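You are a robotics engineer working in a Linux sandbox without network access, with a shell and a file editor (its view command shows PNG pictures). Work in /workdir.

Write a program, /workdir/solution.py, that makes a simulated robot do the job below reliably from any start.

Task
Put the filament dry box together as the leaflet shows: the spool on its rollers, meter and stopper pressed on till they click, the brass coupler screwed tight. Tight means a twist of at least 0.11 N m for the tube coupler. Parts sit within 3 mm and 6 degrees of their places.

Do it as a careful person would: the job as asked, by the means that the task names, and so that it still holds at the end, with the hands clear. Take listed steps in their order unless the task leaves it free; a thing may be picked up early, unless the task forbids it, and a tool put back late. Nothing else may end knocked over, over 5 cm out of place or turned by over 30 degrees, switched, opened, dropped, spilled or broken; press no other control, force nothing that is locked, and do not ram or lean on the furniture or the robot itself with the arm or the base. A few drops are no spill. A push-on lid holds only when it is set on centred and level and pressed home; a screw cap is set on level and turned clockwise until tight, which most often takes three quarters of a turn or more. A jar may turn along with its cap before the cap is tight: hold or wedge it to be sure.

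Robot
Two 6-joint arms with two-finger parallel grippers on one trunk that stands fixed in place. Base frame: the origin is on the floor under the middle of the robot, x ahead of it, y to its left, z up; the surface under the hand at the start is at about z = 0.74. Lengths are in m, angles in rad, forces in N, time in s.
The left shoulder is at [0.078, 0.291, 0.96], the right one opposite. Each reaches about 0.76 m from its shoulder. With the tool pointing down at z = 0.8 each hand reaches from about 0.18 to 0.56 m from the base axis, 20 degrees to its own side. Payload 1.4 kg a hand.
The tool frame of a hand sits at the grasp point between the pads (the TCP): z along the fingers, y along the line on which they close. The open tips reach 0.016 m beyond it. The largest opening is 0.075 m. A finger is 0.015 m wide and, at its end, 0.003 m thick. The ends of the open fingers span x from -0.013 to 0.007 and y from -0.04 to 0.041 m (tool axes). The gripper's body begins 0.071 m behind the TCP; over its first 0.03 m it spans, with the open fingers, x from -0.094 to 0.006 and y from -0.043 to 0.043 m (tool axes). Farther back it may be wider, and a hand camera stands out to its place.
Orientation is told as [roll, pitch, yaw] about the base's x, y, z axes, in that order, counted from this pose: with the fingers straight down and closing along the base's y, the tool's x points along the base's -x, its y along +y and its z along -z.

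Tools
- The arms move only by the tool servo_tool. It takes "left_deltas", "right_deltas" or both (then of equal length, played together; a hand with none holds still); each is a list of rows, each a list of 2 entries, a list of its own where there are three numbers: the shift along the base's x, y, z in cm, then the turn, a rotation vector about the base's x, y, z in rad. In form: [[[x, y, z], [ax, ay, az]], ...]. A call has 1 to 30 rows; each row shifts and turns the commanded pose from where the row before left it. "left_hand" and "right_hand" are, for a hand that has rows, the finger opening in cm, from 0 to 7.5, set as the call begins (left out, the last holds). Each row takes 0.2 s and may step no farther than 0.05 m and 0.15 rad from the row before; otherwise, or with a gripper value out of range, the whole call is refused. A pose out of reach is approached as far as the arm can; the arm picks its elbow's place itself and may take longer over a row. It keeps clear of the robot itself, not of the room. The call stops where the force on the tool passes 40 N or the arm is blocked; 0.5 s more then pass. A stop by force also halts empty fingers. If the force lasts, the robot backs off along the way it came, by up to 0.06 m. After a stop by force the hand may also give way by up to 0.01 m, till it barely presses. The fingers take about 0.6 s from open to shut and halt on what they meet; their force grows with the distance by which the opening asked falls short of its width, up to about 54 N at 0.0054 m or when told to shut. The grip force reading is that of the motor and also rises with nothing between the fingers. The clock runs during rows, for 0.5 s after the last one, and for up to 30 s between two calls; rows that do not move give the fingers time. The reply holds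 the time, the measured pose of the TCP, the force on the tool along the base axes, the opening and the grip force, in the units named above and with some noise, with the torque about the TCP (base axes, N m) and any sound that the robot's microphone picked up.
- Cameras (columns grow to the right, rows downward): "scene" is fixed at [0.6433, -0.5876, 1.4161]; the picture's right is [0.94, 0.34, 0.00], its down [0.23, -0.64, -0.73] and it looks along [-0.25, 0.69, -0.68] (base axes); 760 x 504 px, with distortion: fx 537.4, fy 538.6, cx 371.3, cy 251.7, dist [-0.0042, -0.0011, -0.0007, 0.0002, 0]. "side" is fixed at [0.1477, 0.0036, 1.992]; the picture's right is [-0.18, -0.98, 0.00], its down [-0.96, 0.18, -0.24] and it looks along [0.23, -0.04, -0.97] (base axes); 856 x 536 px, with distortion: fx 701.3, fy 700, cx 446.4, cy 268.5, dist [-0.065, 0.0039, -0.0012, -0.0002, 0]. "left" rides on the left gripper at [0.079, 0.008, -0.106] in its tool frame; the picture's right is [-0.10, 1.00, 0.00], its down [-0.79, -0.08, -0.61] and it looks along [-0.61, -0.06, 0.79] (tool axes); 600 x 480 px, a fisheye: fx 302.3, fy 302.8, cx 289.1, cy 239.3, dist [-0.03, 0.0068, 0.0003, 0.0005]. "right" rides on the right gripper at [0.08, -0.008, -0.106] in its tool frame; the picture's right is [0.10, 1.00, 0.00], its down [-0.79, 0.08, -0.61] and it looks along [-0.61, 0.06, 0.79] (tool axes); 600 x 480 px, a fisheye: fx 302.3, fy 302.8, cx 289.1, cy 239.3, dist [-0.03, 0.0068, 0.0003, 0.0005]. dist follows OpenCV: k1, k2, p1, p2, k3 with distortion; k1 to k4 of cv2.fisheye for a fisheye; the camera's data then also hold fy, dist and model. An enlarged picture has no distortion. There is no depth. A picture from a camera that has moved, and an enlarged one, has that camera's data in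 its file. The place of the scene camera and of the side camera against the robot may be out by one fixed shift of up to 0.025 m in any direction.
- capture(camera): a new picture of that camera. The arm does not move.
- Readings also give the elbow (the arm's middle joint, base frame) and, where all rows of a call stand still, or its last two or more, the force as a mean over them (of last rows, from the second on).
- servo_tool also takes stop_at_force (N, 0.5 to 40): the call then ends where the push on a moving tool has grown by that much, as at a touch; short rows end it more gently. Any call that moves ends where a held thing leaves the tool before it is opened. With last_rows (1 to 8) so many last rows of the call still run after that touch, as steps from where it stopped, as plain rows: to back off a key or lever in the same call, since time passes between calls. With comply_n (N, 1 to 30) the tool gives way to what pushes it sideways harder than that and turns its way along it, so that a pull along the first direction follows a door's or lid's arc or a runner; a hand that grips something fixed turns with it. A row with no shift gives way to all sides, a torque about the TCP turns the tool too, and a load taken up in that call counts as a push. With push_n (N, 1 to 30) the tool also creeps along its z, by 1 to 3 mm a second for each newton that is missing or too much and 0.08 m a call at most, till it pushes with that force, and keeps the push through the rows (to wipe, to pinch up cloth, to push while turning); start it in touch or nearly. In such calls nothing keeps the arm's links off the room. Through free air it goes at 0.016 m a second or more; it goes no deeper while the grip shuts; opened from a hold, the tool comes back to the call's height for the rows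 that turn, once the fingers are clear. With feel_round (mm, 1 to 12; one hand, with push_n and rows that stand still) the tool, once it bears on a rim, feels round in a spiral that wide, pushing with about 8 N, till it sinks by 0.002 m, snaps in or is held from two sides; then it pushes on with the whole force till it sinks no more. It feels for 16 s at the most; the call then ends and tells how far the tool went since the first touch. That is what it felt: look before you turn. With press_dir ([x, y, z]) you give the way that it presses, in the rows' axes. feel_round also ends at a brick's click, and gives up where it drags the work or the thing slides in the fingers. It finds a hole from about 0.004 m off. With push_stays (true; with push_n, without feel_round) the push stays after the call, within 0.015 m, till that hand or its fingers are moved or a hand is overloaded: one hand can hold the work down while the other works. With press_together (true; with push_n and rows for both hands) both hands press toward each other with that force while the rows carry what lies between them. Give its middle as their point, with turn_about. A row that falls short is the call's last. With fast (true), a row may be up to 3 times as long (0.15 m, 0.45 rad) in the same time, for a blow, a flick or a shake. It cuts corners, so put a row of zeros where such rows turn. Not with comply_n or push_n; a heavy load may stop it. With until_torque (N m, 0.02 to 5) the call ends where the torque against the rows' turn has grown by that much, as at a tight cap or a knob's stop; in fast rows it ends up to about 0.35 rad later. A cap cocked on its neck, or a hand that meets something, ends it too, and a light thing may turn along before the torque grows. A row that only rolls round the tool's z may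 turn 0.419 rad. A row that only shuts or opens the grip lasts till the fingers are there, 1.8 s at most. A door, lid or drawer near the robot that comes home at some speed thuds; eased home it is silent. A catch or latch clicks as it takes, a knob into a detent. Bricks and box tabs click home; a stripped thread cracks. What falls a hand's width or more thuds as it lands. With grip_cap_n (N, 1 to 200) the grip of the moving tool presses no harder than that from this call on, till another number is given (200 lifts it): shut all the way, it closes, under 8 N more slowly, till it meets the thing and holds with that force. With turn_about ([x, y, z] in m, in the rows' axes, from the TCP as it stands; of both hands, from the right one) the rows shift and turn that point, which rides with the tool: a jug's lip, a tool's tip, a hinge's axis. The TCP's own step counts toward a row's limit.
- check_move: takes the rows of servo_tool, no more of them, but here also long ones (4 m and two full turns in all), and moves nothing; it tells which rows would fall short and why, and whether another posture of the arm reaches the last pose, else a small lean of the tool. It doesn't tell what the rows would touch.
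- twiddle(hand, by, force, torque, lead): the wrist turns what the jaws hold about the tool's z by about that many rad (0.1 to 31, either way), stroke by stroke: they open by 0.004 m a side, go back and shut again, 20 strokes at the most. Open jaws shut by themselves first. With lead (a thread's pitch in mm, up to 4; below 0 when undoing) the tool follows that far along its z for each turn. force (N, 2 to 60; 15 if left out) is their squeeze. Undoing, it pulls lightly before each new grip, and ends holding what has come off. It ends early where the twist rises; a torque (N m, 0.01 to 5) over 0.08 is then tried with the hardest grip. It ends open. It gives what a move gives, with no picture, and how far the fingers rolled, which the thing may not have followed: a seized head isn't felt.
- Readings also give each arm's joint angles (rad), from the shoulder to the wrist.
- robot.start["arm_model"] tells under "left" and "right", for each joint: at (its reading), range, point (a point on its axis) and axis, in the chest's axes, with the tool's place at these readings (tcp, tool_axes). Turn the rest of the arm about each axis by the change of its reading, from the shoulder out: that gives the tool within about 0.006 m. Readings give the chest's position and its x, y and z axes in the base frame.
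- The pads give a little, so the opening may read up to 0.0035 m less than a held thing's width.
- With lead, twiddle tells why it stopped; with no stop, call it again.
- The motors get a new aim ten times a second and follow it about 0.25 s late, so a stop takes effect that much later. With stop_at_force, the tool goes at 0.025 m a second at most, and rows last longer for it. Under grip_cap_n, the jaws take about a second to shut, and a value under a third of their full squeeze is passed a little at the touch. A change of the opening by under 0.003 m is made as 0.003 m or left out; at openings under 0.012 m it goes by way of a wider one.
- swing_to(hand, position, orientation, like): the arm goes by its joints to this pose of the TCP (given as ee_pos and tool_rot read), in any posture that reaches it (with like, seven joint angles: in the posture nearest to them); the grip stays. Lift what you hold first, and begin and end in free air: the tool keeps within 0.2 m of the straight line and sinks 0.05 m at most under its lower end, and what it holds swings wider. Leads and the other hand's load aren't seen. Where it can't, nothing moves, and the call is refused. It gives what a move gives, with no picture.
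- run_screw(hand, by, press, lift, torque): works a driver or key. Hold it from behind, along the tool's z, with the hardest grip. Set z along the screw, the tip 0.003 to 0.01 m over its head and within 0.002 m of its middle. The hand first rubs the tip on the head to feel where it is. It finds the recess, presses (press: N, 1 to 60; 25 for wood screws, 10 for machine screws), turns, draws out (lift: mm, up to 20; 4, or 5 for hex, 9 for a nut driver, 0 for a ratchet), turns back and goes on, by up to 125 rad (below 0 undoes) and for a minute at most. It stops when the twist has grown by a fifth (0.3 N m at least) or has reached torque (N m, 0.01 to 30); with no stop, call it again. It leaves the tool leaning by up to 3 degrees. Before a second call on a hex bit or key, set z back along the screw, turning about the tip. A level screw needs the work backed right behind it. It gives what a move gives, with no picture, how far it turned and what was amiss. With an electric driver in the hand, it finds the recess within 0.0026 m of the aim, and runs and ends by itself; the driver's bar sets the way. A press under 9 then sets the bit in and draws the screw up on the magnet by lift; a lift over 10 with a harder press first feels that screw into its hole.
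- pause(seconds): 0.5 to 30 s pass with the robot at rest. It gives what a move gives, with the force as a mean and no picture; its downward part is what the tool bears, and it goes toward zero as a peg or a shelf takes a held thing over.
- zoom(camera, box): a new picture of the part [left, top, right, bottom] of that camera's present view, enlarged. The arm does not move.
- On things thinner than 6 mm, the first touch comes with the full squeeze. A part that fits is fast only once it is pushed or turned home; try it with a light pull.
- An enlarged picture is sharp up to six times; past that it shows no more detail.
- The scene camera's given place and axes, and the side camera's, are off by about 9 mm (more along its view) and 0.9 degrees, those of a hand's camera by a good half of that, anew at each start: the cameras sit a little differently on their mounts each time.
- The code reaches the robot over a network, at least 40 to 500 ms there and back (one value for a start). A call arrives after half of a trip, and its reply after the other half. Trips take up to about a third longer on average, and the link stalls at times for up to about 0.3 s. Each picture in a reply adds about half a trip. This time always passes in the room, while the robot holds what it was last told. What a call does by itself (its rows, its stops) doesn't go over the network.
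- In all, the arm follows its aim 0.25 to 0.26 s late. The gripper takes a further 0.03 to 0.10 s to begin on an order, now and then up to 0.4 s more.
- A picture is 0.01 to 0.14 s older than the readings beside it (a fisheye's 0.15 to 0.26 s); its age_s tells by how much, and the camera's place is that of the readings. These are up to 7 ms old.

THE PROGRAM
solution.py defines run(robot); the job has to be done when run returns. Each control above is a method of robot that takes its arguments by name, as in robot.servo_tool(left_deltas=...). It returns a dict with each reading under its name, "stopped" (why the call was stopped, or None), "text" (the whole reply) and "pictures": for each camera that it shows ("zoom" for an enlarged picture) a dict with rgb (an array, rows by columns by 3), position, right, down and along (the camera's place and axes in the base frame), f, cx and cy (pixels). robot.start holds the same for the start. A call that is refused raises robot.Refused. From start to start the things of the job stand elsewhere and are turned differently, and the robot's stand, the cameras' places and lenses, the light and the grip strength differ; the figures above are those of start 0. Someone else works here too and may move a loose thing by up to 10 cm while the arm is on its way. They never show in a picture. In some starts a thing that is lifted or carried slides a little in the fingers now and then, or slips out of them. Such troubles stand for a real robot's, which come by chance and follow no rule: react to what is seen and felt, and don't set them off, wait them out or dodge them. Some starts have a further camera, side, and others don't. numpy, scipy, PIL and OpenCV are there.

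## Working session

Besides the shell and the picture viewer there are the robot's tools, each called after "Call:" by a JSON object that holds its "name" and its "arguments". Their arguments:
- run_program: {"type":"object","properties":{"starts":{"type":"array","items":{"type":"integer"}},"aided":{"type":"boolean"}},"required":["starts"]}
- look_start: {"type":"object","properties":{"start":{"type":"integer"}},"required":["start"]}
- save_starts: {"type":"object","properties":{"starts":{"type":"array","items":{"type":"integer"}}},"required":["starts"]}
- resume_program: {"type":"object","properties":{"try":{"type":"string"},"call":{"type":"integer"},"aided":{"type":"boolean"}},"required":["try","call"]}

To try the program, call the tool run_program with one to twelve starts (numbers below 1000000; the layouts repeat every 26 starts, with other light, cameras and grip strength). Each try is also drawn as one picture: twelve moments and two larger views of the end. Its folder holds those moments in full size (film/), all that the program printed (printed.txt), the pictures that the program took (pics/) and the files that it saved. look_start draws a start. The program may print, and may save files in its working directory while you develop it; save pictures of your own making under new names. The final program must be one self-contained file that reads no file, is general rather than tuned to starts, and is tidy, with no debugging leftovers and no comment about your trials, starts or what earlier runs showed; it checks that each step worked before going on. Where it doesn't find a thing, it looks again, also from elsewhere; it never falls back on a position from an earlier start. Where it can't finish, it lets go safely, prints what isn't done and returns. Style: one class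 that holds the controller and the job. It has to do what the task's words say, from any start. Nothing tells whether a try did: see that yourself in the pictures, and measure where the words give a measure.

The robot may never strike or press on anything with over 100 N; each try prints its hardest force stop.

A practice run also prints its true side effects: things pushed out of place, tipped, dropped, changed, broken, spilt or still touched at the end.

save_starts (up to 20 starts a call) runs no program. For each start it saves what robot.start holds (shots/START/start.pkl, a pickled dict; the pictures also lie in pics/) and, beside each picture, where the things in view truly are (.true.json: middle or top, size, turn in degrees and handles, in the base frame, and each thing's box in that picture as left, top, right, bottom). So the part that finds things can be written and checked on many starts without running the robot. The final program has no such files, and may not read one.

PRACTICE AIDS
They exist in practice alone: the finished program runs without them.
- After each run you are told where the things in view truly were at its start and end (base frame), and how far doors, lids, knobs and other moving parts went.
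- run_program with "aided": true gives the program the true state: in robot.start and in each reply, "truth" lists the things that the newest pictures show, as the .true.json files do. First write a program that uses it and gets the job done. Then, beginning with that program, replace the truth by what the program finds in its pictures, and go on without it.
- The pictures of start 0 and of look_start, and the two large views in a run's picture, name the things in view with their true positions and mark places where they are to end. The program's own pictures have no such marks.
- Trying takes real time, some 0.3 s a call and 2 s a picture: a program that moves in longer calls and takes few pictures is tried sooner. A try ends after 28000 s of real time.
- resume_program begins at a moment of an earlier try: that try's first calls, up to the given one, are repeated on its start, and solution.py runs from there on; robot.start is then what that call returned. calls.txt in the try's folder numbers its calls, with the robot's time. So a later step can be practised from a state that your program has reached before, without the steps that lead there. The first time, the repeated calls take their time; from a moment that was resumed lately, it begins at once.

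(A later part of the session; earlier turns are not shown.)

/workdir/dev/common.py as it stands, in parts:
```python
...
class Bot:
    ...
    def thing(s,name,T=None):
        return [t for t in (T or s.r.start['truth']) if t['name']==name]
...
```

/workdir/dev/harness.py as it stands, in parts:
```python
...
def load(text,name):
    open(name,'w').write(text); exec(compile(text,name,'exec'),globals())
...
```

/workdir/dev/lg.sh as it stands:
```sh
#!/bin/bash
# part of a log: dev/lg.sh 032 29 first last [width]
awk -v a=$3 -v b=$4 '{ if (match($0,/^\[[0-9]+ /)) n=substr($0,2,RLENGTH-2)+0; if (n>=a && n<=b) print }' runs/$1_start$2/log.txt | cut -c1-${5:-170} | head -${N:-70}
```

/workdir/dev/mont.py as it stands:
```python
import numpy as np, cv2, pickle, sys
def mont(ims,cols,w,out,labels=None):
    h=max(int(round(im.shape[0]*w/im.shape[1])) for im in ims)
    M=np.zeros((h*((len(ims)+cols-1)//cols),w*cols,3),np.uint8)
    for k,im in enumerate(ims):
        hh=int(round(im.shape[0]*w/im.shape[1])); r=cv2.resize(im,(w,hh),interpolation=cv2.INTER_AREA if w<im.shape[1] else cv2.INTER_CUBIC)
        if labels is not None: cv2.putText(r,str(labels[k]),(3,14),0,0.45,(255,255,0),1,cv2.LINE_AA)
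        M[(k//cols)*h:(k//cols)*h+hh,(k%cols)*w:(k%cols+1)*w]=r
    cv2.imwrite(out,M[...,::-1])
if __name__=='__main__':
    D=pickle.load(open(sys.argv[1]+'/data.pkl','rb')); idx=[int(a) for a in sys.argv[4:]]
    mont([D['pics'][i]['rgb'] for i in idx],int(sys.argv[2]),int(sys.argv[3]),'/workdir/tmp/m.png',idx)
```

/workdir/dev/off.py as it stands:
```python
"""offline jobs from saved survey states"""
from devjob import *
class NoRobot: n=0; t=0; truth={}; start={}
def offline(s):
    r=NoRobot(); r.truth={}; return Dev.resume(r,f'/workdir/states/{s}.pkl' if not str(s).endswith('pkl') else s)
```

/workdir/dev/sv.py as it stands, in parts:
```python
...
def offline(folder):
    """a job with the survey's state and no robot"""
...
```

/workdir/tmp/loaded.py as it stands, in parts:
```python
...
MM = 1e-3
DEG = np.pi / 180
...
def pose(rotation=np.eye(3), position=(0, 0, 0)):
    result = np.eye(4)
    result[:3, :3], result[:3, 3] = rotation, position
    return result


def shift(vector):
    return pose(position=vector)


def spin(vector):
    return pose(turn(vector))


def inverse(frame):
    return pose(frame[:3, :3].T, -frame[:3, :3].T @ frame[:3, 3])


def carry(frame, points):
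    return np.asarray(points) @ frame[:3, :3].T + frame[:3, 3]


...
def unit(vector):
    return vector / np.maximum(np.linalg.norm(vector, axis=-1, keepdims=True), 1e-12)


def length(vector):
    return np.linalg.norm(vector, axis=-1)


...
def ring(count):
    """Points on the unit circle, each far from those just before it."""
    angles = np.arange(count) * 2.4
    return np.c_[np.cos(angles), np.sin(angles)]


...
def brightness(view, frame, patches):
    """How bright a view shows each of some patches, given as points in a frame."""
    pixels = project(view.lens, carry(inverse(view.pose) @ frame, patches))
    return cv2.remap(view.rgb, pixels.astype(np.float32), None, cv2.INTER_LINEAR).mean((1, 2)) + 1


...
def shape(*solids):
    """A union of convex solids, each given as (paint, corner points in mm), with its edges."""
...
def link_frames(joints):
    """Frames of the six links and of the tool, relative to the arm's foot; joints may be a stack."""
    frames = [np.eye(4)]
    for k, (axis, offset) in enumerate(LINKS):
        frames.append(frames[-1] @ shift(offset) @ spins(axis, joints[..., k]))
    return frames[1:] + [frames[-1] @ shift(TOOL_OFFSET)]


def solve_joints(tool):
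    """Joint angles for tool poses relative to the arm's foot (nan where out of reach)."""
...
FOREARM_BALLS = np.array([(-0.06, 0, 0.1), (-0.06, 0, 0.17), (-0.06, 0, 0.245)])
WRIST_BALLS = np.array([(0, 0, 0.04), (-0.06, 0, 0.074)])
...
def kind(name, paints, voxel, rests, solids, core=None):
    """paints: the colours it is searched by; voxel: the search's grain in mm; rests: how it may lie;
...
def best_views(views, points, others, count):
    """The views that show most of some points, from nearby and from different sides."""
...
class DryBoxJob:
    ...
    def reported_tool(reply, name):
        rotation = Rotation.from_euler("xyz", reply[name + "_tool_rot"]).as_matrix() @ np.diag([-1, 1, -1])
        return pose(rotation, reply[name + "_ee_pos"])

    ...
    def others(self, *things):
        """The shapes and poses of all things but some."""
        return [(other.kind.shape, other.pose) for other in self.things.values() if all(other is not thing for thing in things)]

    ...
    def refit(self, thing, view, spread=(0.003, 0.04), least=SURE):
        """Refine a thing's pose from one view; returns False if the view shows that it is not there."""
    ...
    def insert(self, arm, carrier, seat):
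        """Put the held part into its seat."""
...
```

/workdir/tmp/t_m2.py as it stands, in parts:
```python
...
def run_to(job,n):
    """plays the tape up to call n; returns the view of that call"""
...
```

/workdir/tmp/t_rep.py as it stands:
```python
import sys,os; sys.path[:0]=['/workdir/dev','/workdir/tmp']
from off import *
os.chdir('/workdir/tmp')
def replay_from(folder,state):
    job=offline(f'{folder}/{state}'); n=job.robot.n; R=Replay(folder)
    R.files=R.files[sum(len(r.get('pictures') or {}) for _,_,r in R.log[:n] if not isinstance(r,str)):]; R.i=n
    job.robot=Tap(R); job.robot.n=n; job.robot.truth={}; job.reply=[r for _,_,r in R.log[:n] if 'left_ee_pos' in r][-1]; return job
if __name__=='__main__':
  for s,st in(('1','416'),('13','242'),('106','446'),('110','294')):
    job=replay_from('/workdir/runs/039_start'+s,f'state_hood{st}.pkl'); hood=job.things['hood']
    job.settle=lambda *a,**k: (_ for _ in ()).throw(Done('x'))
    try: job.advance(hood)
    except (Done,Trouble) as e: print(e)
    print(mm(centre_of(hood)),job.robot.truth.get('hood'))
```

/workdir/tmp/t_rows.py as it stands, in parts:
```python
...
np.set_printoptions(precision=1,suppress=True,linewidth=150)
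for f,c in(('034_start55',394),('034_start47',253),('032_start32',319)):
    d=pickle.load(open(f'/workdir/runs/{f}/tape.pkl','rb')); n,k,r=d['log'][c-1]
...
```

```bash
cd /workdir/tmp; cat > t_body2.py <<'E'
from t_rep import *
np.set_printoptions(precision=3,suppress=True)
job=offline('/workdir/runs/043_start25/state_survey.pkl')
def show(run,idx,a):
    d=pickle.load(open(f'/workdir/runs/{run}/tape.pkl','rb')); arm=[x for x in job.arms if x.name==a][0]
    for i in idx:
        n,k,r=d['log'][i-1]
        q=solve_joints(inverse(arm.foot)@job.reported_tool(r,a)); F=[arm.foot@f for f in link_frames(q)]
        print(run,i,q,'elbow',F[2][:3,3],'fore',carry(F[2],FOREARM_BALLS).round(3).tolist(),'wrist',carry(F[3],WRIST_BALLS).round(3).tolist(),'cam',carry(F[-1],np.array([.09,0,-.132])))
show('043_start25',[125,129,133,137,141,145,149,153,157,161,165,169,173,177,181,185,189,193,197],'left')
show('034_start55',[639],'left'); show('030_start20',[747],'left'); show('041_start14',[341],'left'); show('043_start13',[364],'right')
E
python t_body2.py; cd ..; bash dev/lg.sh 043 25 157 260 220 | grep -v Trying
```

```text
043_start25 125 [-1.327  1.175  1.026  0.454  0.365  1.807] elbow [0.123 0.044 1.062] fore [[0.152, -0.068, 1.052], [0.165, -0.123, 1.01], [0.18, -0.182, 0.966]] wrist [[0.184, -0.2, 0.931], [0.201, -0.267, 0.929]] cam [ 0.323 -0.204  0.928]
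043_start25 129 [-1.326  1.143  1.063  0.448  0.379  1.799] elbow [0.123 0.048 1.07 ] fore [[0.151, -0.065, 1.059], [0.165, -0.12, 1.017], [0.179, -0.178, 0.972]] wrist [[0.184, -0.196, 0.937], [0.201, -0.263, 0.935]] cam [ 0.322 -0.198  0.936]
043_start25 133 [-1.326  1.115  1.106  0.431  0.394  1.789] elbow [0.122 0.051 1.076] fore [[0.15, -0.062, 1.064], [0.164, -0.116, 1.021], [0.178, -0.174, 0.976]] wrist [[0.183, -0.192, 0.941], [0.199, -0.259, 0.939]] cam [ 0.321 -0.191  0.941]
043_start25 137 [-1.326  1.087  1.148  0.423  0.412  1.778] elbow [0.121 0.054 1.083] fore [[0.149, -0.058, 1.069], [0.163, -0.112, 1.025], [0.177, -0.169, 0.979]] wrist [[0.181, -0.187, 0.944], [0.198, -0.254, 0.942]] cam [ 0.319 -0.184  0.945]
043_start25 141 [-1.326  1.022  1.232  0.421  0.455  1.759] elbow [0.119 0.062 1.098] fore [[0.147, -0.05, 1.081], [0.16, -0.102, 1.037], [0.174, -0.159, 0.99]] wrist [[0.179, -0.176, 0.954], [0.195, -0.243, 0.951]] cam [ 0.314 -0.169  0.959]
043_start25 145 [-1.35   0.909  1.334  0.436  0.499  1.724] elbow [0.11  0.077 1.122] fore [[0.135, -0.035, 1.107], [0.147, -0.089, 1.064], [0.16, -0.146, 1.017]] wrist [[0.164, -0.164, 0.981], [0.179, -0.231, 0.977]] cam [ 0.297 -0.153  0.989]
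043_start25 149 [-1.353  0.888  1.356  0.443  0.524  1.707] elbow [0.108 0.081 1.127] fore [[0.133, -0.032, 1.111], [0.145, -0.086, 1.068], [0.158, -0.143, 1.021]] wrist [[0.162, -0.16, 0.985], [0.177, -0.227, 0.981]] cam [ 0.294 -0.146  0.995]
043_start25 153 [-1.354  0.868  1.381  0.446  0.546  1.692] elbow [0.107 0.084 1.131] fore [[0.132, -0.029, 1.115], [0.144, -0.082, 1.071], [0.156, -0.139, 1.024]] wrist [[0.16, -0.156, 0.988], [0.175, -0.223, 0.983]] cam [ 0.291 -0.14   1.   ]
043_start25 157 [-1.362  0.845  1.4    0.453  0.559  1.677] elbow [0.105 0.087 1.135] fore [[0.129, -0.026, 1.12], [0.14, -0.079, 1.076], [0.152, -0.136, 1.029]] wrist [[0.156, -0.153, 0.993], [0.17, -0.22, 0.988]] cam [ 0.286 -0.135  1.006]
043_start25 161 [-1.363  0.84   1.408  0.454  0.571  1.67 ] elbow [0.104 0.088 1.136] fore [[0.128, -0.025, 1.121], [0.14, -0.078, 1.077], [0.152, -0.135, 1.03]] wrist [[0.155, -0.152, 0.994], [0.169, -0.219, 0.988]] cam [ 0.285 -0.133  1.008]
043_start25 165 [-1.363  0.833  1.417  0.455  0.579  1.66 ] elbow [0.104 0.089 1.138] fore [[0.128, -0.024, 1.122], [0.139, -0.077, 1.078], [0.151, -0.134, 1.03]] wrist [[0.155, -0.151, 0.994], [0.169, -0.218, 0.989]] cam [ 0.284 -0.13   1.009]
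043_start25 169 [-1.364  0.832  1.419  0.455  0.587  1.651] elbow [0.104 0.089 1.138] fore [[0.128, -0.024, 1.122], [0.139, -0.077, 1.078], [0.151, -0.134, 1.03]] wrist [[0.154, -0.15, 0.994], [0.168, -0.218, 0.989]] cam [ 0.283 -0.129  1.009]
043_start25 173 [-1.365  0.827  1.426  0.458  0.596  1.643] elbow [0.104 0.09  1.139] fore [[0.127, -0.023, 1.122], [0.138, -0.076, 1.078], [0.15, -0.133, 1.031]] wrist [[0.154, -0.149, 0.994], [0.168, -0.217, 0.989]] cam [ 0.281 -0.126  1.01 ]
043_start25 177 [-1.366  0.823  1.433  0.455  0.606  1.634] elbow [0.103 0.091 1.14 ] fore [[0.127, -0.022, 1.123], [0.138, -0.075, 1.079], [0.149, -0.132, 1.031]] wrist [[0.153, -0.148, 0.995], [0.167, -0.216, 0.989]] cam [ 0.28  -0.124  1.011]
043_start25 181 [-1.367  0.82   1.435  0.458  0.615  1.624] elbow [0.103 0.092 1.14 ] fore [[0.126, -0.021, 1.123], [0.137, -0.075, 1.079], [0.149, -0.132, 1.032]] wrist [[0.153, -0.148, 0.995], [0.167, -0.215, 0.989]] cam [ 0.279 -0.122  1.012]
043_start25 185 [-1.367  0.821  1.434  0.467  0.622  1.611] elbow [0.103 0.091 1.14 ] fore [[0.126, -0.022, 1.123], [0.137, -0.075, 1.079], [0.149, -0.132, 1.032]] wrist [[0.152, -0.148, 0.995], [0.166, -0.215, 0.989]] cam [ 0.278 -0.12   1.012]
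043_start25 189 [-1.367  0.813  1.442  0.47   0.632  1.601] elbow [0.103 0.093 1.141] fore [[0.126, -0.02, 1.125], [0.137, -0.073, 1.081], [0.149, -0.13, 1.033]] wrist [[0.152, -0.146, 0.997], [0.166, -0.213, 0.99]] cam [ 0.277 -0.117  1.014]
043_start25 193 [-1.368  0.81   1.447  0.47   0.641  1.59 ] elbow [0.102 0.093 1.142] fore [[0.126, -0.02, 1.125], [0.137, -0.073, 1.081], [0.148, -0.13, 1.033]] wrist [[0.151, -0.145, 0.997], [0.165, -0.213, 0.99]] cam [ 0.276 -0.115  1.015]
043_start25 197 [-1.368  0.809  1.45   0.469  0.647  1.582] elbow [0.102 0.093 1.142] fore [[0.126, -0.02, 1.125], [0.136, -0.072, 1.081], [0.148, -0.129, 1.033]] wrist [[0.151, -0.145, 0.996], [0.165, -0.212, 0.989]] cam [ 0.275 -0.113  1.015]
034_start55 639 [-1.449  0.697  0.879  1.207  0.47   1.461] elbow [0.083 0.112 1.163] fore [[0.095, 0.013, 1.222], [0.104, -0.057, 1.222], [0.113, -0.131, 1.221]] wrist [[0.114, -0.145, 1.184], [0.123, -0.213, 1.173]] cam [ 0.246 -0.117  1.175]
030_start20 747 [-1.331  0.943  0.618  1.078  0.166  1.428] elbow [0.115 0.073 1.115] fore [[0.139, -0.023, 1.176], [0.155, -0.091, 1.177], [0.173, -0.164, 1.178]] wrist [[0.178, -0.183, 1.142], [0.194, -0.25, 1.142]] cam [ 0.312 -0.156  1.093]
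041_start14 341 [-1.265  1.185  0.82   1.137  0.504  1.321] elbow [0.14  0.048 1.059] fore [[0.174, -0.063, 1.072], [0.194, -0.123, 1.042], [0.214, -0.188, 1.011]] wrist [[0.214, -0.188, 0.971], [0.232, -0.245, 0.937]] cam [ 0.328 -0.117  0.969]
043_start13 364 [ 1.275  1.095  0.918  1.146 -0.346 -1.679] elbow [ 0.134 -0.056  1.081] fore [[0.168, 0.055, 1.092], [0.187, 0.115, 1.062], [0.206, 0.18, 1.03]] wrist [[0.206, 0.179, 0.99], [0.223, 0.236, 0.955]] cam [0.341 0.153 0.969]
[157 341s]   !! ["left hand out of reach, approached as far as the arm can: row 3 (row 3: the arm would meet the robot's body; short by 0.005 m and 0.0 rad)"]
[161 345s]   !! ["left hand out of reach, approached as far as the arm can: row 2 (row 2: the arm would meet the robot's body; short by 0.005 m and 0.0 rad)"]
[165 349s]   !! ["left hand out of reach, approached as far as the arm can: row 2 (row 2: the arm would meet the robot's body; short by 0.005 m and 0.0 rad)"]
[169 352s]   !! ["left hand out of reach, approached as far as the arm can: row 2 (row 2: the arm would meet the robot's body; short by 0.005 m and 0.0 rad)"]
[173 356s]   !! ["left hand out of reach, approached as far as the arm can: row 2 (row 2: the arm would meet the robot's body; short by 0.005 m and 0.0 rad)"]
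[174 357s] GAVE UP coupler [{'name': 'tube coupler', 'centre': [0.393, -0.205, 0.755], 'size': [0.022, 0.022, 0.018], 'yaw': 168.0, 'tilt': 0, 'foot_top_z': [0.746, 0.764]}]
[177 360s]   !! ["left hand out of reach, approached as far as the arm can: row 2 (row 2: the arm would meet the robot's body; short by 0.005 m and 0.0 rad)"]
[181 364s]   !! ["left hand out of reach, approached as far as the arm can: row 2 (row 2: the arm would meet the robot's body; short by 0.006 m and 0.0 rad)"]
[185 368s]   !! ["left hand out of reach, approached as far as the arm can: row 2 (row 2: the arm would meet the robot's body; short by 0.005 m and 0.0 rad)"]
[189 372s]   !! ["left hand out of reach, approached as far as the arm can: row 2 (row 2: the arm would meet the robot's body; short by 0.004 m and 0.0 rad)"]
[193 376s]   !! ["left hand out of reach, approached as far as the arm can: row 2 (row 2: the arm would meet the robot's body; short by 0.005 m and 0.0 rad)"]
[197 379s]   !! ["left hand out of reach, approached as far as the arm can: row 2 (row 2: the arm would meet the robot's body; short by 0.005 m and 0.0 rad)"]
[201 383s]   !! ["left hand out of reach, approached as far as the arm can: row 2 (row 2: the arm would meet the robot's body; short by 0.006 m and 0.0 rad)"]
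[202 384s] GAVE UP stopper [{'name': 'outlet stopper', 'centre': [0.325, 0.16, 0.754], 'size': [0.017, 0.017, 0.016], 'yaw': 155.0, 'tilt': 0, 'foot_top_z': [0.746, 0.761]}]
[205 387s]   !! ["left hand out of reach, approached as far as the arm can: row 2 (row 2: the arm would meet the robot's body; short by 0.005 m and 0.0 rad)"]
Not done: roller 1, roller 2, cartridge 1, cartridge 2, spool, stopper, meter, coupler.
[208 398s] checkpoint end
CPU 122.793605896
```

```bash
cd /workdir; for s in 3 9 22; do echo == $s; grep -n -E "ORIENT meter|lies otherwise|TAKE meter|found|GAVE|refit meter" runs/043_start$s/log.txt | cut -c1-150 | head -44; done; sed -n '/def is_upside_down/,/^def is_gone/p' src/f_search.py; grep -n "^def " src/f_search.py
```

```text
== 3
11:[39 102s]   ORIENT meter by 180 now 1 [0]
72:[120 264s] TAKE meter left cost 1.41 width 41 tilt 40 to hood
73:[123 275s]   refit meter sup 0.71 seen 0.83 moved [ -2.9   0.9   0.6 -19.  -11.6  17.4]
75:[126 280s]   refit meter sup 0.55 seen 0.82 moved [ 0.4 -0.2 -0.2  2.2 -0.8  7.2]
84:[141 313s]   ORIENT meter by 180 now 4 [180]
85:[141 313s]   found [524.6  -1.5 753.6] z-axis [0.06, 0.02, 1.0] [([0.531, -0.011, 0.754], 180)]
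86:[141 313s] TAKE meter right cost 4.49 width 41 tilt 30 to board
87:[143 327s]   refit meter sup 0.60 seen 1.00 moved [  0.3  -0.4   2.3  43.1 -17.2  -1.7]
88:[143 327s]   ORIENT meter by 180 now 177 [180]
89:Trying again: the meter lies otherwise than it seemed.
90:[143 327s] TAKE meter right cost 6.38 width 41 tilt 32 to board
91:[145 336s]   refit meter sup 0.80 seen 0.50 moved [  0.5  -0.2  -0.2 -24.6 -42.1   1.8]
92:[145 336s]   ORIENT meter by 180 now 0 [180]
93:Trying again: the meter lies otherwise than it seemed.
94:[145 336s] TAKE meter right cost 6.34 width 41 tilt 20 to board
95:[147 342s]   refit meter sup 0.60 seen 0.92 moved [-0.7  1.2  0.6 -4.5  4.3  5.1]
96:[147 342s]   ORIENT meter by 180 now 180 [180]
97:Trying again: the meter lies otherwise than it seemed.
98:[147 342s] TAKE meter right cost 6.29 width 41 tilt 30 to board
99:[149 351s]   refit meter sup 0.77 seen 0.53 moved [-0.2 -0.8 -3.7 -0.7 -3.8  3. ]
100:[149 351s]   ORIENT meter by 19 now 180 [180]
102:[152 358s] TAKE meter right cost 7.06 width 41 tilt 30 to board
103:[154 365s]   refit meter sup 0.76 seen 0.47 moved [ 0.2 -0.6 -1.5 -6.5  3.  -0.2]
104:[154 365s]   ORIENT meter by 180 now 0 [180]
105:Trying again: the meter lies otherwise than it seemed.
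106:[154 365s] TAKE meter right cost 5.23 width 41 tilt 20 to board
107:[156 370s]   refit meter sup 0.60 seen 0.92 moved [ 0.5  1.1  2.1 -2.9  6.  -5.1]
108:[156 370s]   ORIENT meter by 180 now 180 [180]
109:Trying again: the meter lies otherwise than it seemed.
110:[156 370s] GAVE UP meter [{'name': 'humidity meter', 'centre': [0.531, -0.011, 0.754], 'size': [0.041, 0.041, 0.016], 'yaw': -76.0, 'tilt': 180, '
127:[177 419s]   found [522.  180.7 763.7] z-axis [-0.01, -0.02, -1.0] [([0.545, 0.165, 0.755], 180)]
163:[249 587s]   found [412.  -78.8 756.5] z-axis [-0.71, -0.7, -0.11] [([0.416, -0.085, 0.757], 90)]
233:[377 828s]   found [321.4  36.5 753. ] z-axis [0.04, 0.02, 1.0] [([0.331, 0.029, 0.754], 0)]
251:[435 987s]   found [581.9 435.7 746.9] z-axis [-0.69, 0.72, 0.05] [([0.598, 0.424, 0.748], 180)]
260:[446 1017s]   found [580.7 434.  744.1] z-axis [-0.0, 0.05, -1.0] [([0.598, 0.424, 0.748], 180)]
267:[454 1032s]   found [579.2 434.  747.8] z-axis [0.02, 0.03, -1.0] [([0.598, 0.424, 0.748], 180)]
277:[462 1048s]   found [579.2 432.5 746.3] z-axis [0.03, 0.01, -1.0] [([0.598, 0.424, 0.748], 180)]
284:[470 1068s]   found [579.7 433.  745.5] z-axis [-0.0, 0.06, -1.0] [([0.598, 0.424, 0.748], 180)]
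287:[470 1068s] GAVE UP stopper [{'name': 'outlet stopper', 'centre': [0.598, 0.424, 0.748], 'size': [0.017, 0.017, 0.016], 'yaw': 143.0, 'tilt': 180,
== 9
57:[96 253s] TAKE meter left cost 1.49 width 41 tilt 41 to hood
58:[99 263s]   refit meter sup 0.73 seen 0.83 moved [ 0.2 -1.3  2.2  0.   0.3 25.9]
60:[102 268s]   refit meter sup 0.67 seen 0.82 moved [ 1.  -0.8  0.9 -4.3 -4.5 -4.2]
72:[118 310s]   found [343.  -19.8 750.3] z-axis [-0.06, -0.04, -1.0] [([0.344, -0.026, 0.751], 170)]
73:[118 310s] TAKE meter left cost 4.13 width 41 tilt 26 to board
74:[122 343s]   refit meter sup 0.68 seen 0.54 moved [-0.3 -2.3  4.1 95.4 68.5 -2.9]
75:[122 343s]   ORIENT meter by 118 now 179 [170]
76:Trying again: the meter lies otherwise than it seemed.
77:[122 343s] TAKE meter left cost 4.20 width 41 tilt 31 to board
78:[124 354s]   refit meter sup 0.71 seen 0.52 moved [   1.5    1.3    0.    15.2 -119.3   -6.6]
79:[124 354s]   ORIENT meter by 101 now 177 [170]
80:Trying again: the meter lies otherwise than it seemed.
81:[124 354s] TAKE meter left cost 4.21 width 41 tilt 28 to board
82:[127 371s]   refit meter sup 0.61 seen 0.50 moved [  -0.     1.8   -2.1  -10.8 -110.     2.7]
83:[127 371s]   ORIENT meter by 7 now 178 [170]
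85:[131 378s]   refit meter sup 0.43 seen 0.57 moved [  0.3  -0.7  -0.5   2.9 -13.4   1.7]
90:[145 406s]   refit meter sup 0.58 seen 0.50 moved [  7.    5.6   1.6 -38.3 -29.6 154.9]
91:[145 406s]   ORIENT meter by 82 now 91 [90]
92:[147 410s]   refit meter sup 0.51 seen 0.58 moved [ -0.7  -2.9   0.4 -59.7   5.5  11.1]
93:[147 410s]   ORIENT meter by 4 now 90 [90]
94:[147 410s] TAKE meter right cost 0.82 width 41 tilt 40 to board
95:[152 432s]   refit meter sup 0.50 seen 0.94 moved [-4.3  2.2 -3.9 -8.6  5.5 65.7]
97:[157 440s]   refit meter sup 0.39 seen 0.88 moved [ 0.2  0.1 -0.2 14.8  2.5  5.5]
102:[171 468s]   refit meter sup 0.56 seen 0.95 moved [   2.2   -3.3   -5.2 -228.6   12.9   92.2]
103:[171 468s]   ORIENT meter by 60 now 1 [0]
104:[171 468s] TAKE meter right cost 1.49 width 41 tilt 41 to hood
105:[174 479s]   refit meter sup 0.70 seen 0.84 moved [ -0.9   1.7  -2.1   8.4  11.3 -12.7]
107:[178 485s]   refit meter sup 0.62 seen 0.83 moved [-0.5  0.2 -1.5  2.5  0.4  1.4]
116:[192 516s]   found [457.3 -59.8 754.7] z-axis [0.03, -0.03, 1.0] [([0.457, -0.068, 0.754], 0)]
117:[192 516s] TAKE meter right cost 3.44 width 41 tilt 7 to board
118:[194 526s]   refit meter sup 0.60 seen 0.92 moved [ -0.3  -0.3  -0.2 -37.  -19.4   5.2]
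120:[197 531s]   refit meter sup 0.59 seen 0.92 moved [-0.2  0.3 -0.1 -6.  -7.2 -0.1]
125:[211 555s]   refit meter sup 0.60 seen 0.92 moved [-0.6  0.9  0.1  8.9 57.   8. ]
126:[211 555s] GAVE UP meter [{'name': 'humidity meter', 'centre': [0.393, -0.062, 0.754], 'size': [0.041, 0.041, 0.016], 'yaw': 59.0, 'tilt': 0, 'foo
150:Trying again: the coupler was not found.
158:[278 787s]   found [426.  280.5 905.1] z-axis [-0.02, -0.98, -0.17] [([-0.604, -0.211, 0.011], 90)]
172:Trying again: the coupler was not found.
180:[331 986s]   ORIENT meter by 3 now 91 [0]
181:[331 986s]   found [467.3 299.6 906.7] z-axis [0.02, -0.99, -0.1] [([-0.604, -0.211, 0.011], 90)]
195:Trying again: the coupler was not found.
203:[385 1195s]   found [437.1 321.2 896.6] z-axis [-0.06, -0.98, -0.2] [([-0.604, -0.211, 0.011], 90)]
206:[388 1220s] GAVE UP coupler [{'name': 'tube coupler', 'centre': [-0.604, -0.211, 0.011], 'size': [0.022, 0.022, 0.018], 'yaw': 154.0, 'tilt': 90, 
224:[413 1270s]   found [466.9  -1.7 753. ] z-axis [-0.01, 0.01, 1.0] [([0.466, -0.01, 0.754], 0)]
241:[436 1325s]   found [486.4 -21.1 754.6] z-axis [0.04, -0.01, -1.0] [([0.486, -0.03, 0.754], 180)]
== 22
11:[42 108s]   ORIENT meter by 180 now 1 [0]
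49:[88 209s] TAKE meter right cost 0.85 width 41 tilt 29 to hood
50:[90 215s]   refit meter sup 0.66 seen 0.84 moved [  1.1   0.1  -0.1 -10.9 -19.8  14.5]
52:[94 221s]   refit meter sup 0.65 seen 0.83 moved [ 0.6 -0.4 -0.3 -0.9  1.2 -2.4]
60:[107 247s]   found [ 371.1 -353.1  755.2] z-axis [-0.08, 0.03, -1.0] [([0.373, -0.357, 0.754], 180)]
61:[107 247s] TAKE meter right cost 8.73 width 41 tilt 46 to board
62:[110 269s]   refit meter sup 0.49 seen 0.61 moved [  2.1   0.8  -1.4 -43.4 -89.4   8.4]
63:[110 269s]   ORIENT meter by 180 now 1 [180]
64:Trying again: the meter lies otherwise than it seemed.
65:[110 269s] TAKE meter right cost 1.27 width 41 tilt 20 to hood
66:[112 276s]   refit meter sup 0.58 seen 0.95 moved [-0.2 -2.4  2.6 -8.6  7.3 -4.1]
67:[112 276s]   ORIENT meter by 180 now 179 [180]
68:Trying again: the meter lies otherwise than it seemed.
69:[112 276s] TAKE meter right cost 8.54 width 41 tilt 49 to board
70:[115 294s]   refit meter sup 0.36 seen 0.61 moved [ -1.   -0.7  -2.3  21.6 -29.2  15.3]
71:[115 294s]   ORIENT meter by 180 now 0 [180]
72:Trying again: the meter lies otherwise than it seemed.
73:[115 294s] TAKE meter right cost 0.87 width 41 tilt 30 to hood
74:[117 301s]   refit meter sup 0.45 seen 0.84 moved [ -0.2   1.4   0.3   0.2   2.9 -14.9]
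75:[117 301s]   ORIENT meter by 180 now 180 [180]
76:Trying again: the meter lies otherwise than it seemed.
77:[117 301s] TAKE meter right cost 8.77 width 41 tilt 50 to board
78:[119 315s]   refit meter sup 0.30 seen 0.63 moved [  1.5   0.3  -1.5  13.4 -18.8  -4.6]
79:[119 315s]   ORIENT meter by 180 now 2 [180]
80:Trying again: the meter lies otherwise than it seemed.
81:[119 315s] TAKE meter right cost 0.90 width 41 tilt 32 to hood
82:[121 321s]   refit meter sup 0.43 seen 0.85 moved [ -2.1  -0.6   1.5 -17.2  29.3   2.9]
83:[121 321s]   ORIENT meter by 180 now 180 [180]
84:Trying again: the meter lies otherwise than it seemed.
85:[121 321s] GAVE UP meter [{'name': 'humidity meter', 'centre': [0.373, -0.357, 0.754], 'size': [0.041, 0.041, 0.016], 'yaw': -36.0, 'tilt': 180, 'f
99:[149 383s]   found [312.8  80.6 762. ] z-axis [-0.01, 0.0, 1.0] [([0.328, 0.075, 0.755], 0)]
115:[173 454s]   found [ 508.6 -156.1  912.4] z-axis [-0.0, -0.01, 1.0] [([0.512, -0.161, 0.906], 180)]
119:Trying again: the coupler lies otherwise than it seemed.
141:[218 563s]   found [ 365.7 -280.1  758.6] z-axis [0.0, 1.0, -0.01] [([0.369, -0.283, 0.757], 90)]
188:[296 716s]   found [ 443.  -225.9  755.5] z-axis [0.01, -0.01, 1.0] [([0.448, -0.23, 0.754], 0)]
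201:[316 763s]   found [ 430.8 -297.2  755.5] z-axis [-0.06, 0.05, 1.0] [([0.433, -0.302, 0.754], 0)]
def is_upside_down(thing, views):
    """Whether views show the stopper's hole or the meter's blank back at the end that its pose has as its top."""
    circle, evidence = np.c_[ring(24), np.zeros(24)] * MM, 0
    for view in views:
        eye = carry(inverse(thing.pose), view.pose[:3, 3])
        end = thing.pose @ shift(Z * np.sign(eye[2]) * thing.kind.shape.high[2])
        if thing.name == "stopper":
            middle, rim = brightness(view, end, [2.5 * circle, 6.7 * circle])
            like_top = middle / rim - HOLE_SHADE
        else:
            shades = brightness(view, end, [spot + 1.5 * circle for spot in np.r_[6 * circle[:6], 13 * circle[:12]]])
            like_top = np.log(shades.max() / shades.min() / CONTRAST)
        evidence -= like_top * np.sign(eye[2]) * max(abs(unit(eye)[2]) - 0.3, 0) / length(eye) ** 2
    return evidence > 0


def reads_upside_down(meter, views):
    """Whether views show the blank corner of the meter's display opposite to where a pose has it."""
    corner = block(np.linspace(-11, -4, 8), np.linspace(-6, -2.5, 4), (8,)) * MM
    blank, written = sum((brightness(view, meter, [corner, corner * [-1, -1, 1]]) for view in views), np.zeros(2))
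    return blank < written
14:def spots_in(area, spacing):
18:def open_sight(view):
30:def depth_map(view, others):
39:def colour_volumes(views, paints, axes, others):
59:def templates(name, rest):
79:def concordance(volume, cells, shares, size):
90:def search(kind, views, area, levels, others=()):
111:def distinct(guesses, apart, turned=np.pi):
123:def best_views(views, points, others, count):
140:def is_likely(candidate):
144:def candidates(kind, views, area, levels, things):
172:def is_gone(thing, views, others):
179:def is_upside_down(thing, views):
195:def reads_upside_down(meter, views):
```

```bash
cd /workdir; grep -n "CONTRAST\|HOLE_SHADE" src/*.py; sed -n '/^def brightness/,/^def /p' src/b_fit.py src/f_search.py; grep -n "meter" src/c_models.py; python - <<'E'
import sys; sys.path.insert(0,'dev')
import cv2,numpy as np
from mont import mont
fs=['043_start22/o_0110_meter','043_start22/o_0112_meter','043_start22/o_0115_meter','043_start22/o_0117_meter','043_start3/o_0143_meter','043_start3/o_0145_meter','043_start3/o_0147_meter','043_start3/o_0154_meter','043_start9/o_0122_meter','043_start9/o_0124_meter','043_start9/o_0099_meter','043_start22/o_0090_meter']
mont([cv2.imread(f'runs/{f}.jpg')[...,::-1] for f in fs],4,330,'tmp/m.png')
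E
```

```text
src/f_search.py:7:HOLE_SHADE = 0.8    # the middle of the stopper's open end is darker than this share of its rim
src/f_search.py:8:CONTRAST = 1.7      # the shades on the meter's blank back differ by less than this factor
src/f_search.py:187:            like_top = middle / rim - HOLE_SHADE
src/f_search.py:190:            like_top = np.log(shades.max() / shades.min() / CONTRAST)
def brightness(view, frame, patches):
    """How bright a view shows each of some patches, given as points in a frame."""
    pixels = project(view.lens, carry(inverse(view.pose) @ frame, patches))
    return cv2.remap(view.rgb, pixels.astype(np.float32), None, cv2.INTER_LINEAR).mean((1, 2)) + 1


# ---------------------------------------------------------------- shapes

def block(x, y, z):
65:    "meter": shape(("black", lathe([(20.35, -8), (20.35, 7), (19.35, 8)])),
```

View /workdir/tmp/m.png

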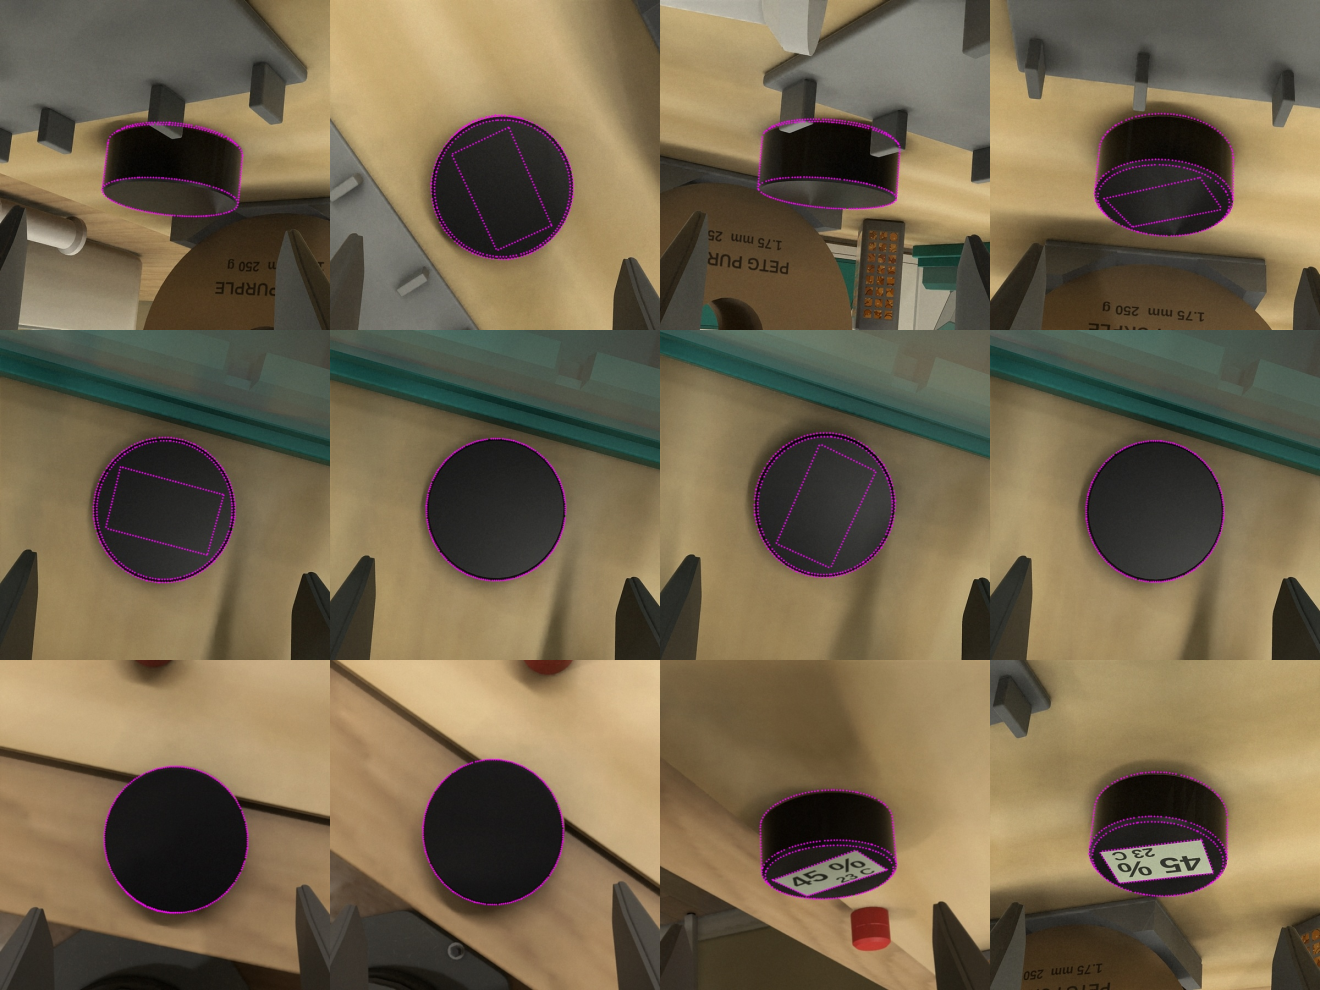

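```bash
cd /workdir; sed -n '/^def ring/,/^def /p' src/*.py | head; sed -n 65,68p src/c_models.py; cat dev/off.py | head -40; cd tmp; cat > t_face.py <<'E'
from t_rep import *
import re
circle=np.c_[ring(24),np.zeros(24)]*MM
def ratio(thing,view):
    eye=carry(inverse(thing.pose),view.pose[:3,3]); end=thing.pose@shift(Z*np.sign(eye[2])*thing.kind.shape.high[2])
    a,b=(np.median(brightness(view,end,[spot+circle for spot in r*circle])) for r in(6,17))
    return round(a/b,2),round(abs(unit(eye)[2]),2),round(length(eye),2)
for s in range(25):
    job=offline(f'/workdir/states/{s}.pkl') if False else None
E
ls -la ../states | head -5; sed -n 1,40p t_find.py
```

```text
def ring(count):
    """Points on the unit circle, each far from those just before it."""
    angles = np.arange(count) * 2.4
    return np.c_[np.cos(angles), np.sin(angles)]


def heading(frame, axis=0):
    "meter": shape(("black", lathe([(20.35, -8), (20.35, 7), (19.35, 8)])),
                   ("display", block((-15.1, 15.1), (-8.75, 8.75), (0, 8.05)))),
    "stopper": shape(("red", lathe([(8.5, -7.7), (8.5, 6.2), (7, 7.7)])), ("any", lathe([(5.2, -7.75), (5.2, 0)], sides=24))),
    "coupler": shape(("brass", lathe([(10.7, -9), (10.7, 3)])), ("blue", lathe([(6, 3), (6, 7.5)])),
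"""offline jobs from saved survey states"""
from devjob import *
class NoRobot: n=0; t=0; truth={}; start={}
def offline(s):
    r=NoRobot(); r.truth={}; return Dev.resume(r,f'/workdir/states/{s}.pkl' if not str(s).endswith('pkl') else s)
total 432580
drwxr-xr-x  2 agent agent     4096 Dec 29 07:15 .
drwxr-xr-x 11 agent agent     4096 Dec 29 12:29 ..
-rw-r--r--  1 agent agent 14428531 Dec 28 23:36 0.pkl
-rw-r--r--  1 agent agent 14428531 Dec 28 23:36 1.pkl
from t_rep import *
def views_of(run,state,upto=99):
    """replays a search, returns job and the views it took"""
    job=replay_from('/workdir/runs/'+run,state); got=[]
    R=job.robot.r; last=None
    for _ in range(60):
        if R.i>=len(R.log): break
        n,k,r=R.log[R.i]
        if n=='zoom': break
        rep=getattr(job.robot,n)(**k)
        if n=='capture':
            arm=[a for a in job.arms if a.name==k['camera']][0]; p=rep['pictures'][arm.name]
            got.append(job.posed(Record(rgb=p['rgb'],lens=arm.lens,arm=arm,joints=arm.joints,opening=arm.opening)))
            if len(got)>=upto: break
        elif n=='servo_tool':
            arm=[a for a in job.arms if a.name+'_deltas' in k][0]; T=link_frames(arm.command)[-1]
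            for d,w in k[arm.name+'_deltas']: T=nudged(T,np.r_[np.array(d)/100,w])
            arm.command=solve_joints(T); job.read(rep)
        else: job.read(rep)
    return job,got
if __name__=='__main__':
    job,V=views_of(sys.argv[1],sys.argv[2],int(sys.argv[3])); print(job.robot.truth.get(sys.argv[4]))
    c=np.array(job.robot.truth[sys.argv[4]][int(sys.argv[5])]['centre']); ims=[]
    for v in V:
        px=project(v.lens,carry(inverse(v.pose),c)); print(px)
        im=cv2.getRectSubPix(v.rgb,(160,160),(float(px[0]),float(px[1]))); ims.append(cv2.resize(im,None,fx=2.5,fy=2.5,interpolation=cv2.INTER_CUBIC))
    mont(ims,4,400,'/workdir/tmp/m.png')
```

```bash
cd /workdir/tmp; cat > t_face.py <<'E'
from t_m2 import *
import re,glob,io,contextlib
circle=np.c_[ring(24),np.zeros(24)]*MM
def ratio(thing,view):
    eye=carry(inverse(thing.pose),view.pose[:3,3]); end=thing.pose@shift(Z*np.sign(eye[2])*thing.kind.shape.high[2])
    a,b=(np.median(brightness(view,end,[spot+circle for spot in r*circle])) for r in(7.5,17.5))
    return round(float(a/b),2),round(float(abs(unit(eye)[2])),2),round(float(length(eye)),2)
if sys.argv[1]=='survey':
  for s in range(25):
    job=offline(s); m=job.things['meter']
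    print(s,[ratio(m,v) for v in best_views(job.views,carry(m.pose,m.kind.core),job.others(m),5)])
else:
  for f in sorted(glob.glob('/workdir/runs/04[23]_start*')):
    job=replay_from(f,'state_survey.pkl'); m=job.things['meter']; out=[]
    for n in sorted({int(os.path.basename(x)[2:6]) for x in glob.glob(f+'/o_*_meter.jpg')}):
        if n<=job.robot.n or job.robot.r.log[n-1][0]!='zoom': continue
        with contextlib.redirect_stdout(io.StringIO()):
            v=run_to(job,n); t=job.robot.truth['meter'][0]
            if 15<t['tilt']<165 or t['centre'][2]>0.78: continue
            c=v.pose[:3,3]+v.pose[:3,:3]@unit(np.array([(v.rgb.shape[1]/2-v.lens['cx'])/v.lens['f'],(v.rgb.shape[0]/2-v.lens['cy'])/v.lens['f'],1]))*length(t['centre']+Z*.006-v.pose[:3,3])
            job.shot=lambda *a:None
            m.pose=shift(c)@spin(Z*t['yaw']*DEG)@spin(X*np.pi*(t['tilt']>90)); job.refit(m,v,(.004,.08))
        out.append((t['tilt'],*ratio(m,v)[:2]))
    print(f[-11:],out)
E
python t_face.py survey & python t_face.py close > face2.txt; wait; cat face2.txt
```

```text
0 [(3.99, 0.94, 0.38), (2.96, 0.86, 0.4), (3.39, 0.93, 0.41), (3.03, 0.69, 0.56), (1.71, 0.81, 0.42)]
1 [(2.27, 0.9, 0.35), (2.5, 0.95, 0.39), (4.05, 0.95, 0.42), (2.51, 0.86, 0.43), (3.29, 0.87, 0.45)]
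2 [(3.13, 0.99, 0.36), (2.61, 0.82, 0.4), (3.97, 0.87, 0.42), (2.48, 0.85, 0.45), (2.78, 0.84, 0.47)]
3 [(2.41, 0.94, 0.32), (2.35, 0.94, 0.34), (2.94, 0.74, 0.42), (2.01, 0.73, 0.46), (1.53, 0.68, 0.5)]
4 [(3.58, 0.99, 0.35), (3.27, 0.89, 0.39), (3.02, 0.79, 0.49), (2.33, 0.95, 0.42), (3.56, 0.57, 0.54)]
5 [(4.08, 0.97, 0.4), (3.18, 0.9, 0.42), (3.36, 0.87, 0.43), (2.85, 0.85, 0.41), (2.11, 0.78, 0.46)]
6 [(1.97, 0.94, 0.36), (2.77, 0.71, 0.43), (2.59, 0.71, 0.49), (2.76, 0.91, 0.43), (1.87, 0.68, 0.57)]
7 [(4.11, 0.98, 0.32), (2.91, 0.84, 0.42), (2.16, 0.79, 0.44), (2.83, 0.98, 0.36), (2.91, 0.7, 0.55)]
8 [(4.36, 0.9, 0.37), (3.84, 0.9, 0.42), (3.08, 0.87, 0.47), (2.94, 0.75, 0.48), (3.35, 0.81, 0.5)]
9 [(2.04, 0.91, 0.37), (1.94, 0.89, 0.38), (3.06, 0.8, 0.4), (3.62, 0.96, 0.43), (2.47, 0.8, 0.42)]
10 [(3.1, 1.0, 0.39), (3.14, 0.84, 0.46), (3.23, 0.96, 0.39), (2.8, 0.98, 0.39), (2.49, 0.89, 0.46)]
11 [(2.66, 0.99, 0.36), (2.11, 0.87, 0.4), (1.85, 0.71, 0.5), (2.69, 0.93, 0.39), (3.05, 0.81, 0.52)]
12 [(4.08, 0.98, 0.39), (2.76, 0.79, 0.45), (2.36, 0.69, 0.46), (4.3, 0.93, 0.41), (3.82, 0.97, 0.4)]
13 [(2.04, 0.98, 0.33), (3.0, 0.69, 0.51), (2.55, 0.86, 0.44), (3.62, 0.62, 0.54), (2.43, 0.83, 0.5)]
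14 [(3.84, 0.76, 0.37), (4.58, 0.96, 0.38), (2.02, 0.57, 0.54), (2.5, 0.77, 0.47), (1.88, 0.67, 0.56)]
15 [(5.03, 0.8, 0.35), (4.29, 0.81, 0.36), (4.04, 0.96, 0.44), (2.19, 0.62, 0.44), (3.12, 0.96, 0.4)]
16 [(2.73, 0.88, 0.41), (3.05, 0.9, 0.47), (2.83, 0.79, 0.42), (2.72, 0.67, 0.51), (3.55, 0.65, 0.59)]
17 [(2.75, 0.96, 0.35), (3.84, 0.72, 0.39), (4.41, 0.88, 0.4), (3.39, 0.94, 0.37), (3.44, 0.69, 0.41)]
18 [(2.46, 0.96, 0.34), (4.12, 0.98, 0.37), (3.97, 0.85, 0.42), (4.04, 0.8, 0.48), (3.29, 0.67, 0.51)]
19 [(4.49, 0.9, 0.4), (4.15, 0.87, 0.4), (4.0, 0.74, 0.42), (1.92, 0.43, 0.57), (4.64, 0.92, 0.41)]
20 [(2.37, 0.93, 0.39), (2.38, 0.94, 0.4), (2.24, 0.68, 0.51), (2.15, 0.77, 0.42), (2.27, 0.66, 0.52)]
21 [(2.39, 0.9, 0.37), (3.7, 0.89, 0.41), (3.57, 0.86, 0.41), (4.09, 0.97, 0.42), (2.51, 0.88, 0.45)]
22 [(3.58, 1.0, 0.35), (2.6, 0.86, 0.44), (2.09, 0.94, 0.4), (2.98, 0.88, 0.46), (2.56, 0.6, 0.61)]
23 [(3.81, 1.0, 0.35), (2.72, 0.81, 0.38), (2.85, 0.85, 0.47), (3.21, 0.83, 0.45), (3.53, 0.72, 0.54)]
24 [(2.56, 0.89, 0.39), (2.92, 0.86, 0.41), (2.88, 0.7, 0.54), (2.34, 0.64, 0.57), (3.2, 0.73, 0.5)]
/042_start1 [(0, 3.91, 1.0), (0, 4.15, 1.0), (180, 1.02, 1.0), (180, 1.03, 0.28), (180, 1.8, 0.08), (0, 3.98, 1.0)]
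042_start10 [(0, 4.15, 0.99), (0, 4.22, 1.0), (0, 3.38, 0.99)]
042_start12 [(15, 2.51, 0.24), (15, 1.13, 0.25), (0, 2.03, 0.25)]
042_start15 [(11, 4.44, 1.0), (11, 4.32, 1.0), (180, 1.08, 1.0), (180, 1.17, 0.23), (180, 1.0, 0.08), (0, 4.08, 1.0)]
042_start17 [(180, 1.0, 0.97), (180, 0.99, 0.27), (180, 4.14, 0.05), (0, 2.94, 0.43)]
042_start19 [(15, 6.44, 0.99), (15, 4.36, 0.99), (0, 1.81, 0.25)]
/042_start2 [(0, 3.87, 1.0), (0, 4.8, 0.99), (0, 3.32, 1.0)]
/042_start4 [(0, 4.13, 0.99), (0, 4.49, 0.99), (0, 3.72, 0.99)]
/042_start6 [(0, 3.77, 0.59), (0, 2.38, 0.49), (0, 2.23, 0.58)]
/042_start7 [(0, 0.92, 1.0)]
043_start11 [(13, 4.02, 0.56), (13, 2.83, 0.45)]
043_start13 [(0, 4.66, 0.95), (0, 6.05, 0.91), (0, 1.8, 0.97), (0, 4.4, 0.71), (0, 3.5, 0.62)]
043_start16 []
043_start18 [(0, 3.71, 0.91), (0, 0.94, 0.81), (0, 3.77, 0.83), (0, 4.53, 0.74), (0, 3.48, 0.82), (0, 3.62, 0.73)]
043_start21 [(0, 5.01, 0.58), (0, 4.51, 0.49)]
043_start22 [(0, 4.38, 0.58), (0, 3.3, 0.45), (180, 0.96, 0.3), (180, 1.0, 0.99), (180, 1.18, 0.25), (180, 1.4, 0.57), (180, 1.21, 0.08), (180, 1.32, 0.56)]
043_start25 [(11, 4.14, 0.99), (11, 4.59, 0.99)]
/043_start3 [(0, 3.13, 0.43), (0, 1.83, 0.35), (180, 1.05, 1.0), (180, 1.03, 0.99), (180, 1.14, 0.99), (180, 1.05, 0.99), (180, 1.04, 0.99), (180, 1.16, 0.99)]
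/043_start5 [(0, 2.81, 0.58), (0, 2.45, 0.47), (0, 2.81, 0.6), (0, 1.87, 0.47)]
/043_start9 [(0, 3.56, 0.44), (0, 1.71, 0.34), (170, 0.96, 0.99), (170, 1.01, 0.99), (170, 1.04, 0.99), (170, 1.03, 1.0), (0, 2.96, 0.99), (0, 2.89, 0.45), (0, 2.12, 0.35), (0, 4.36, 0.95), (0, 6.58, 0.92), (0, 4.6, 0.97)]
```

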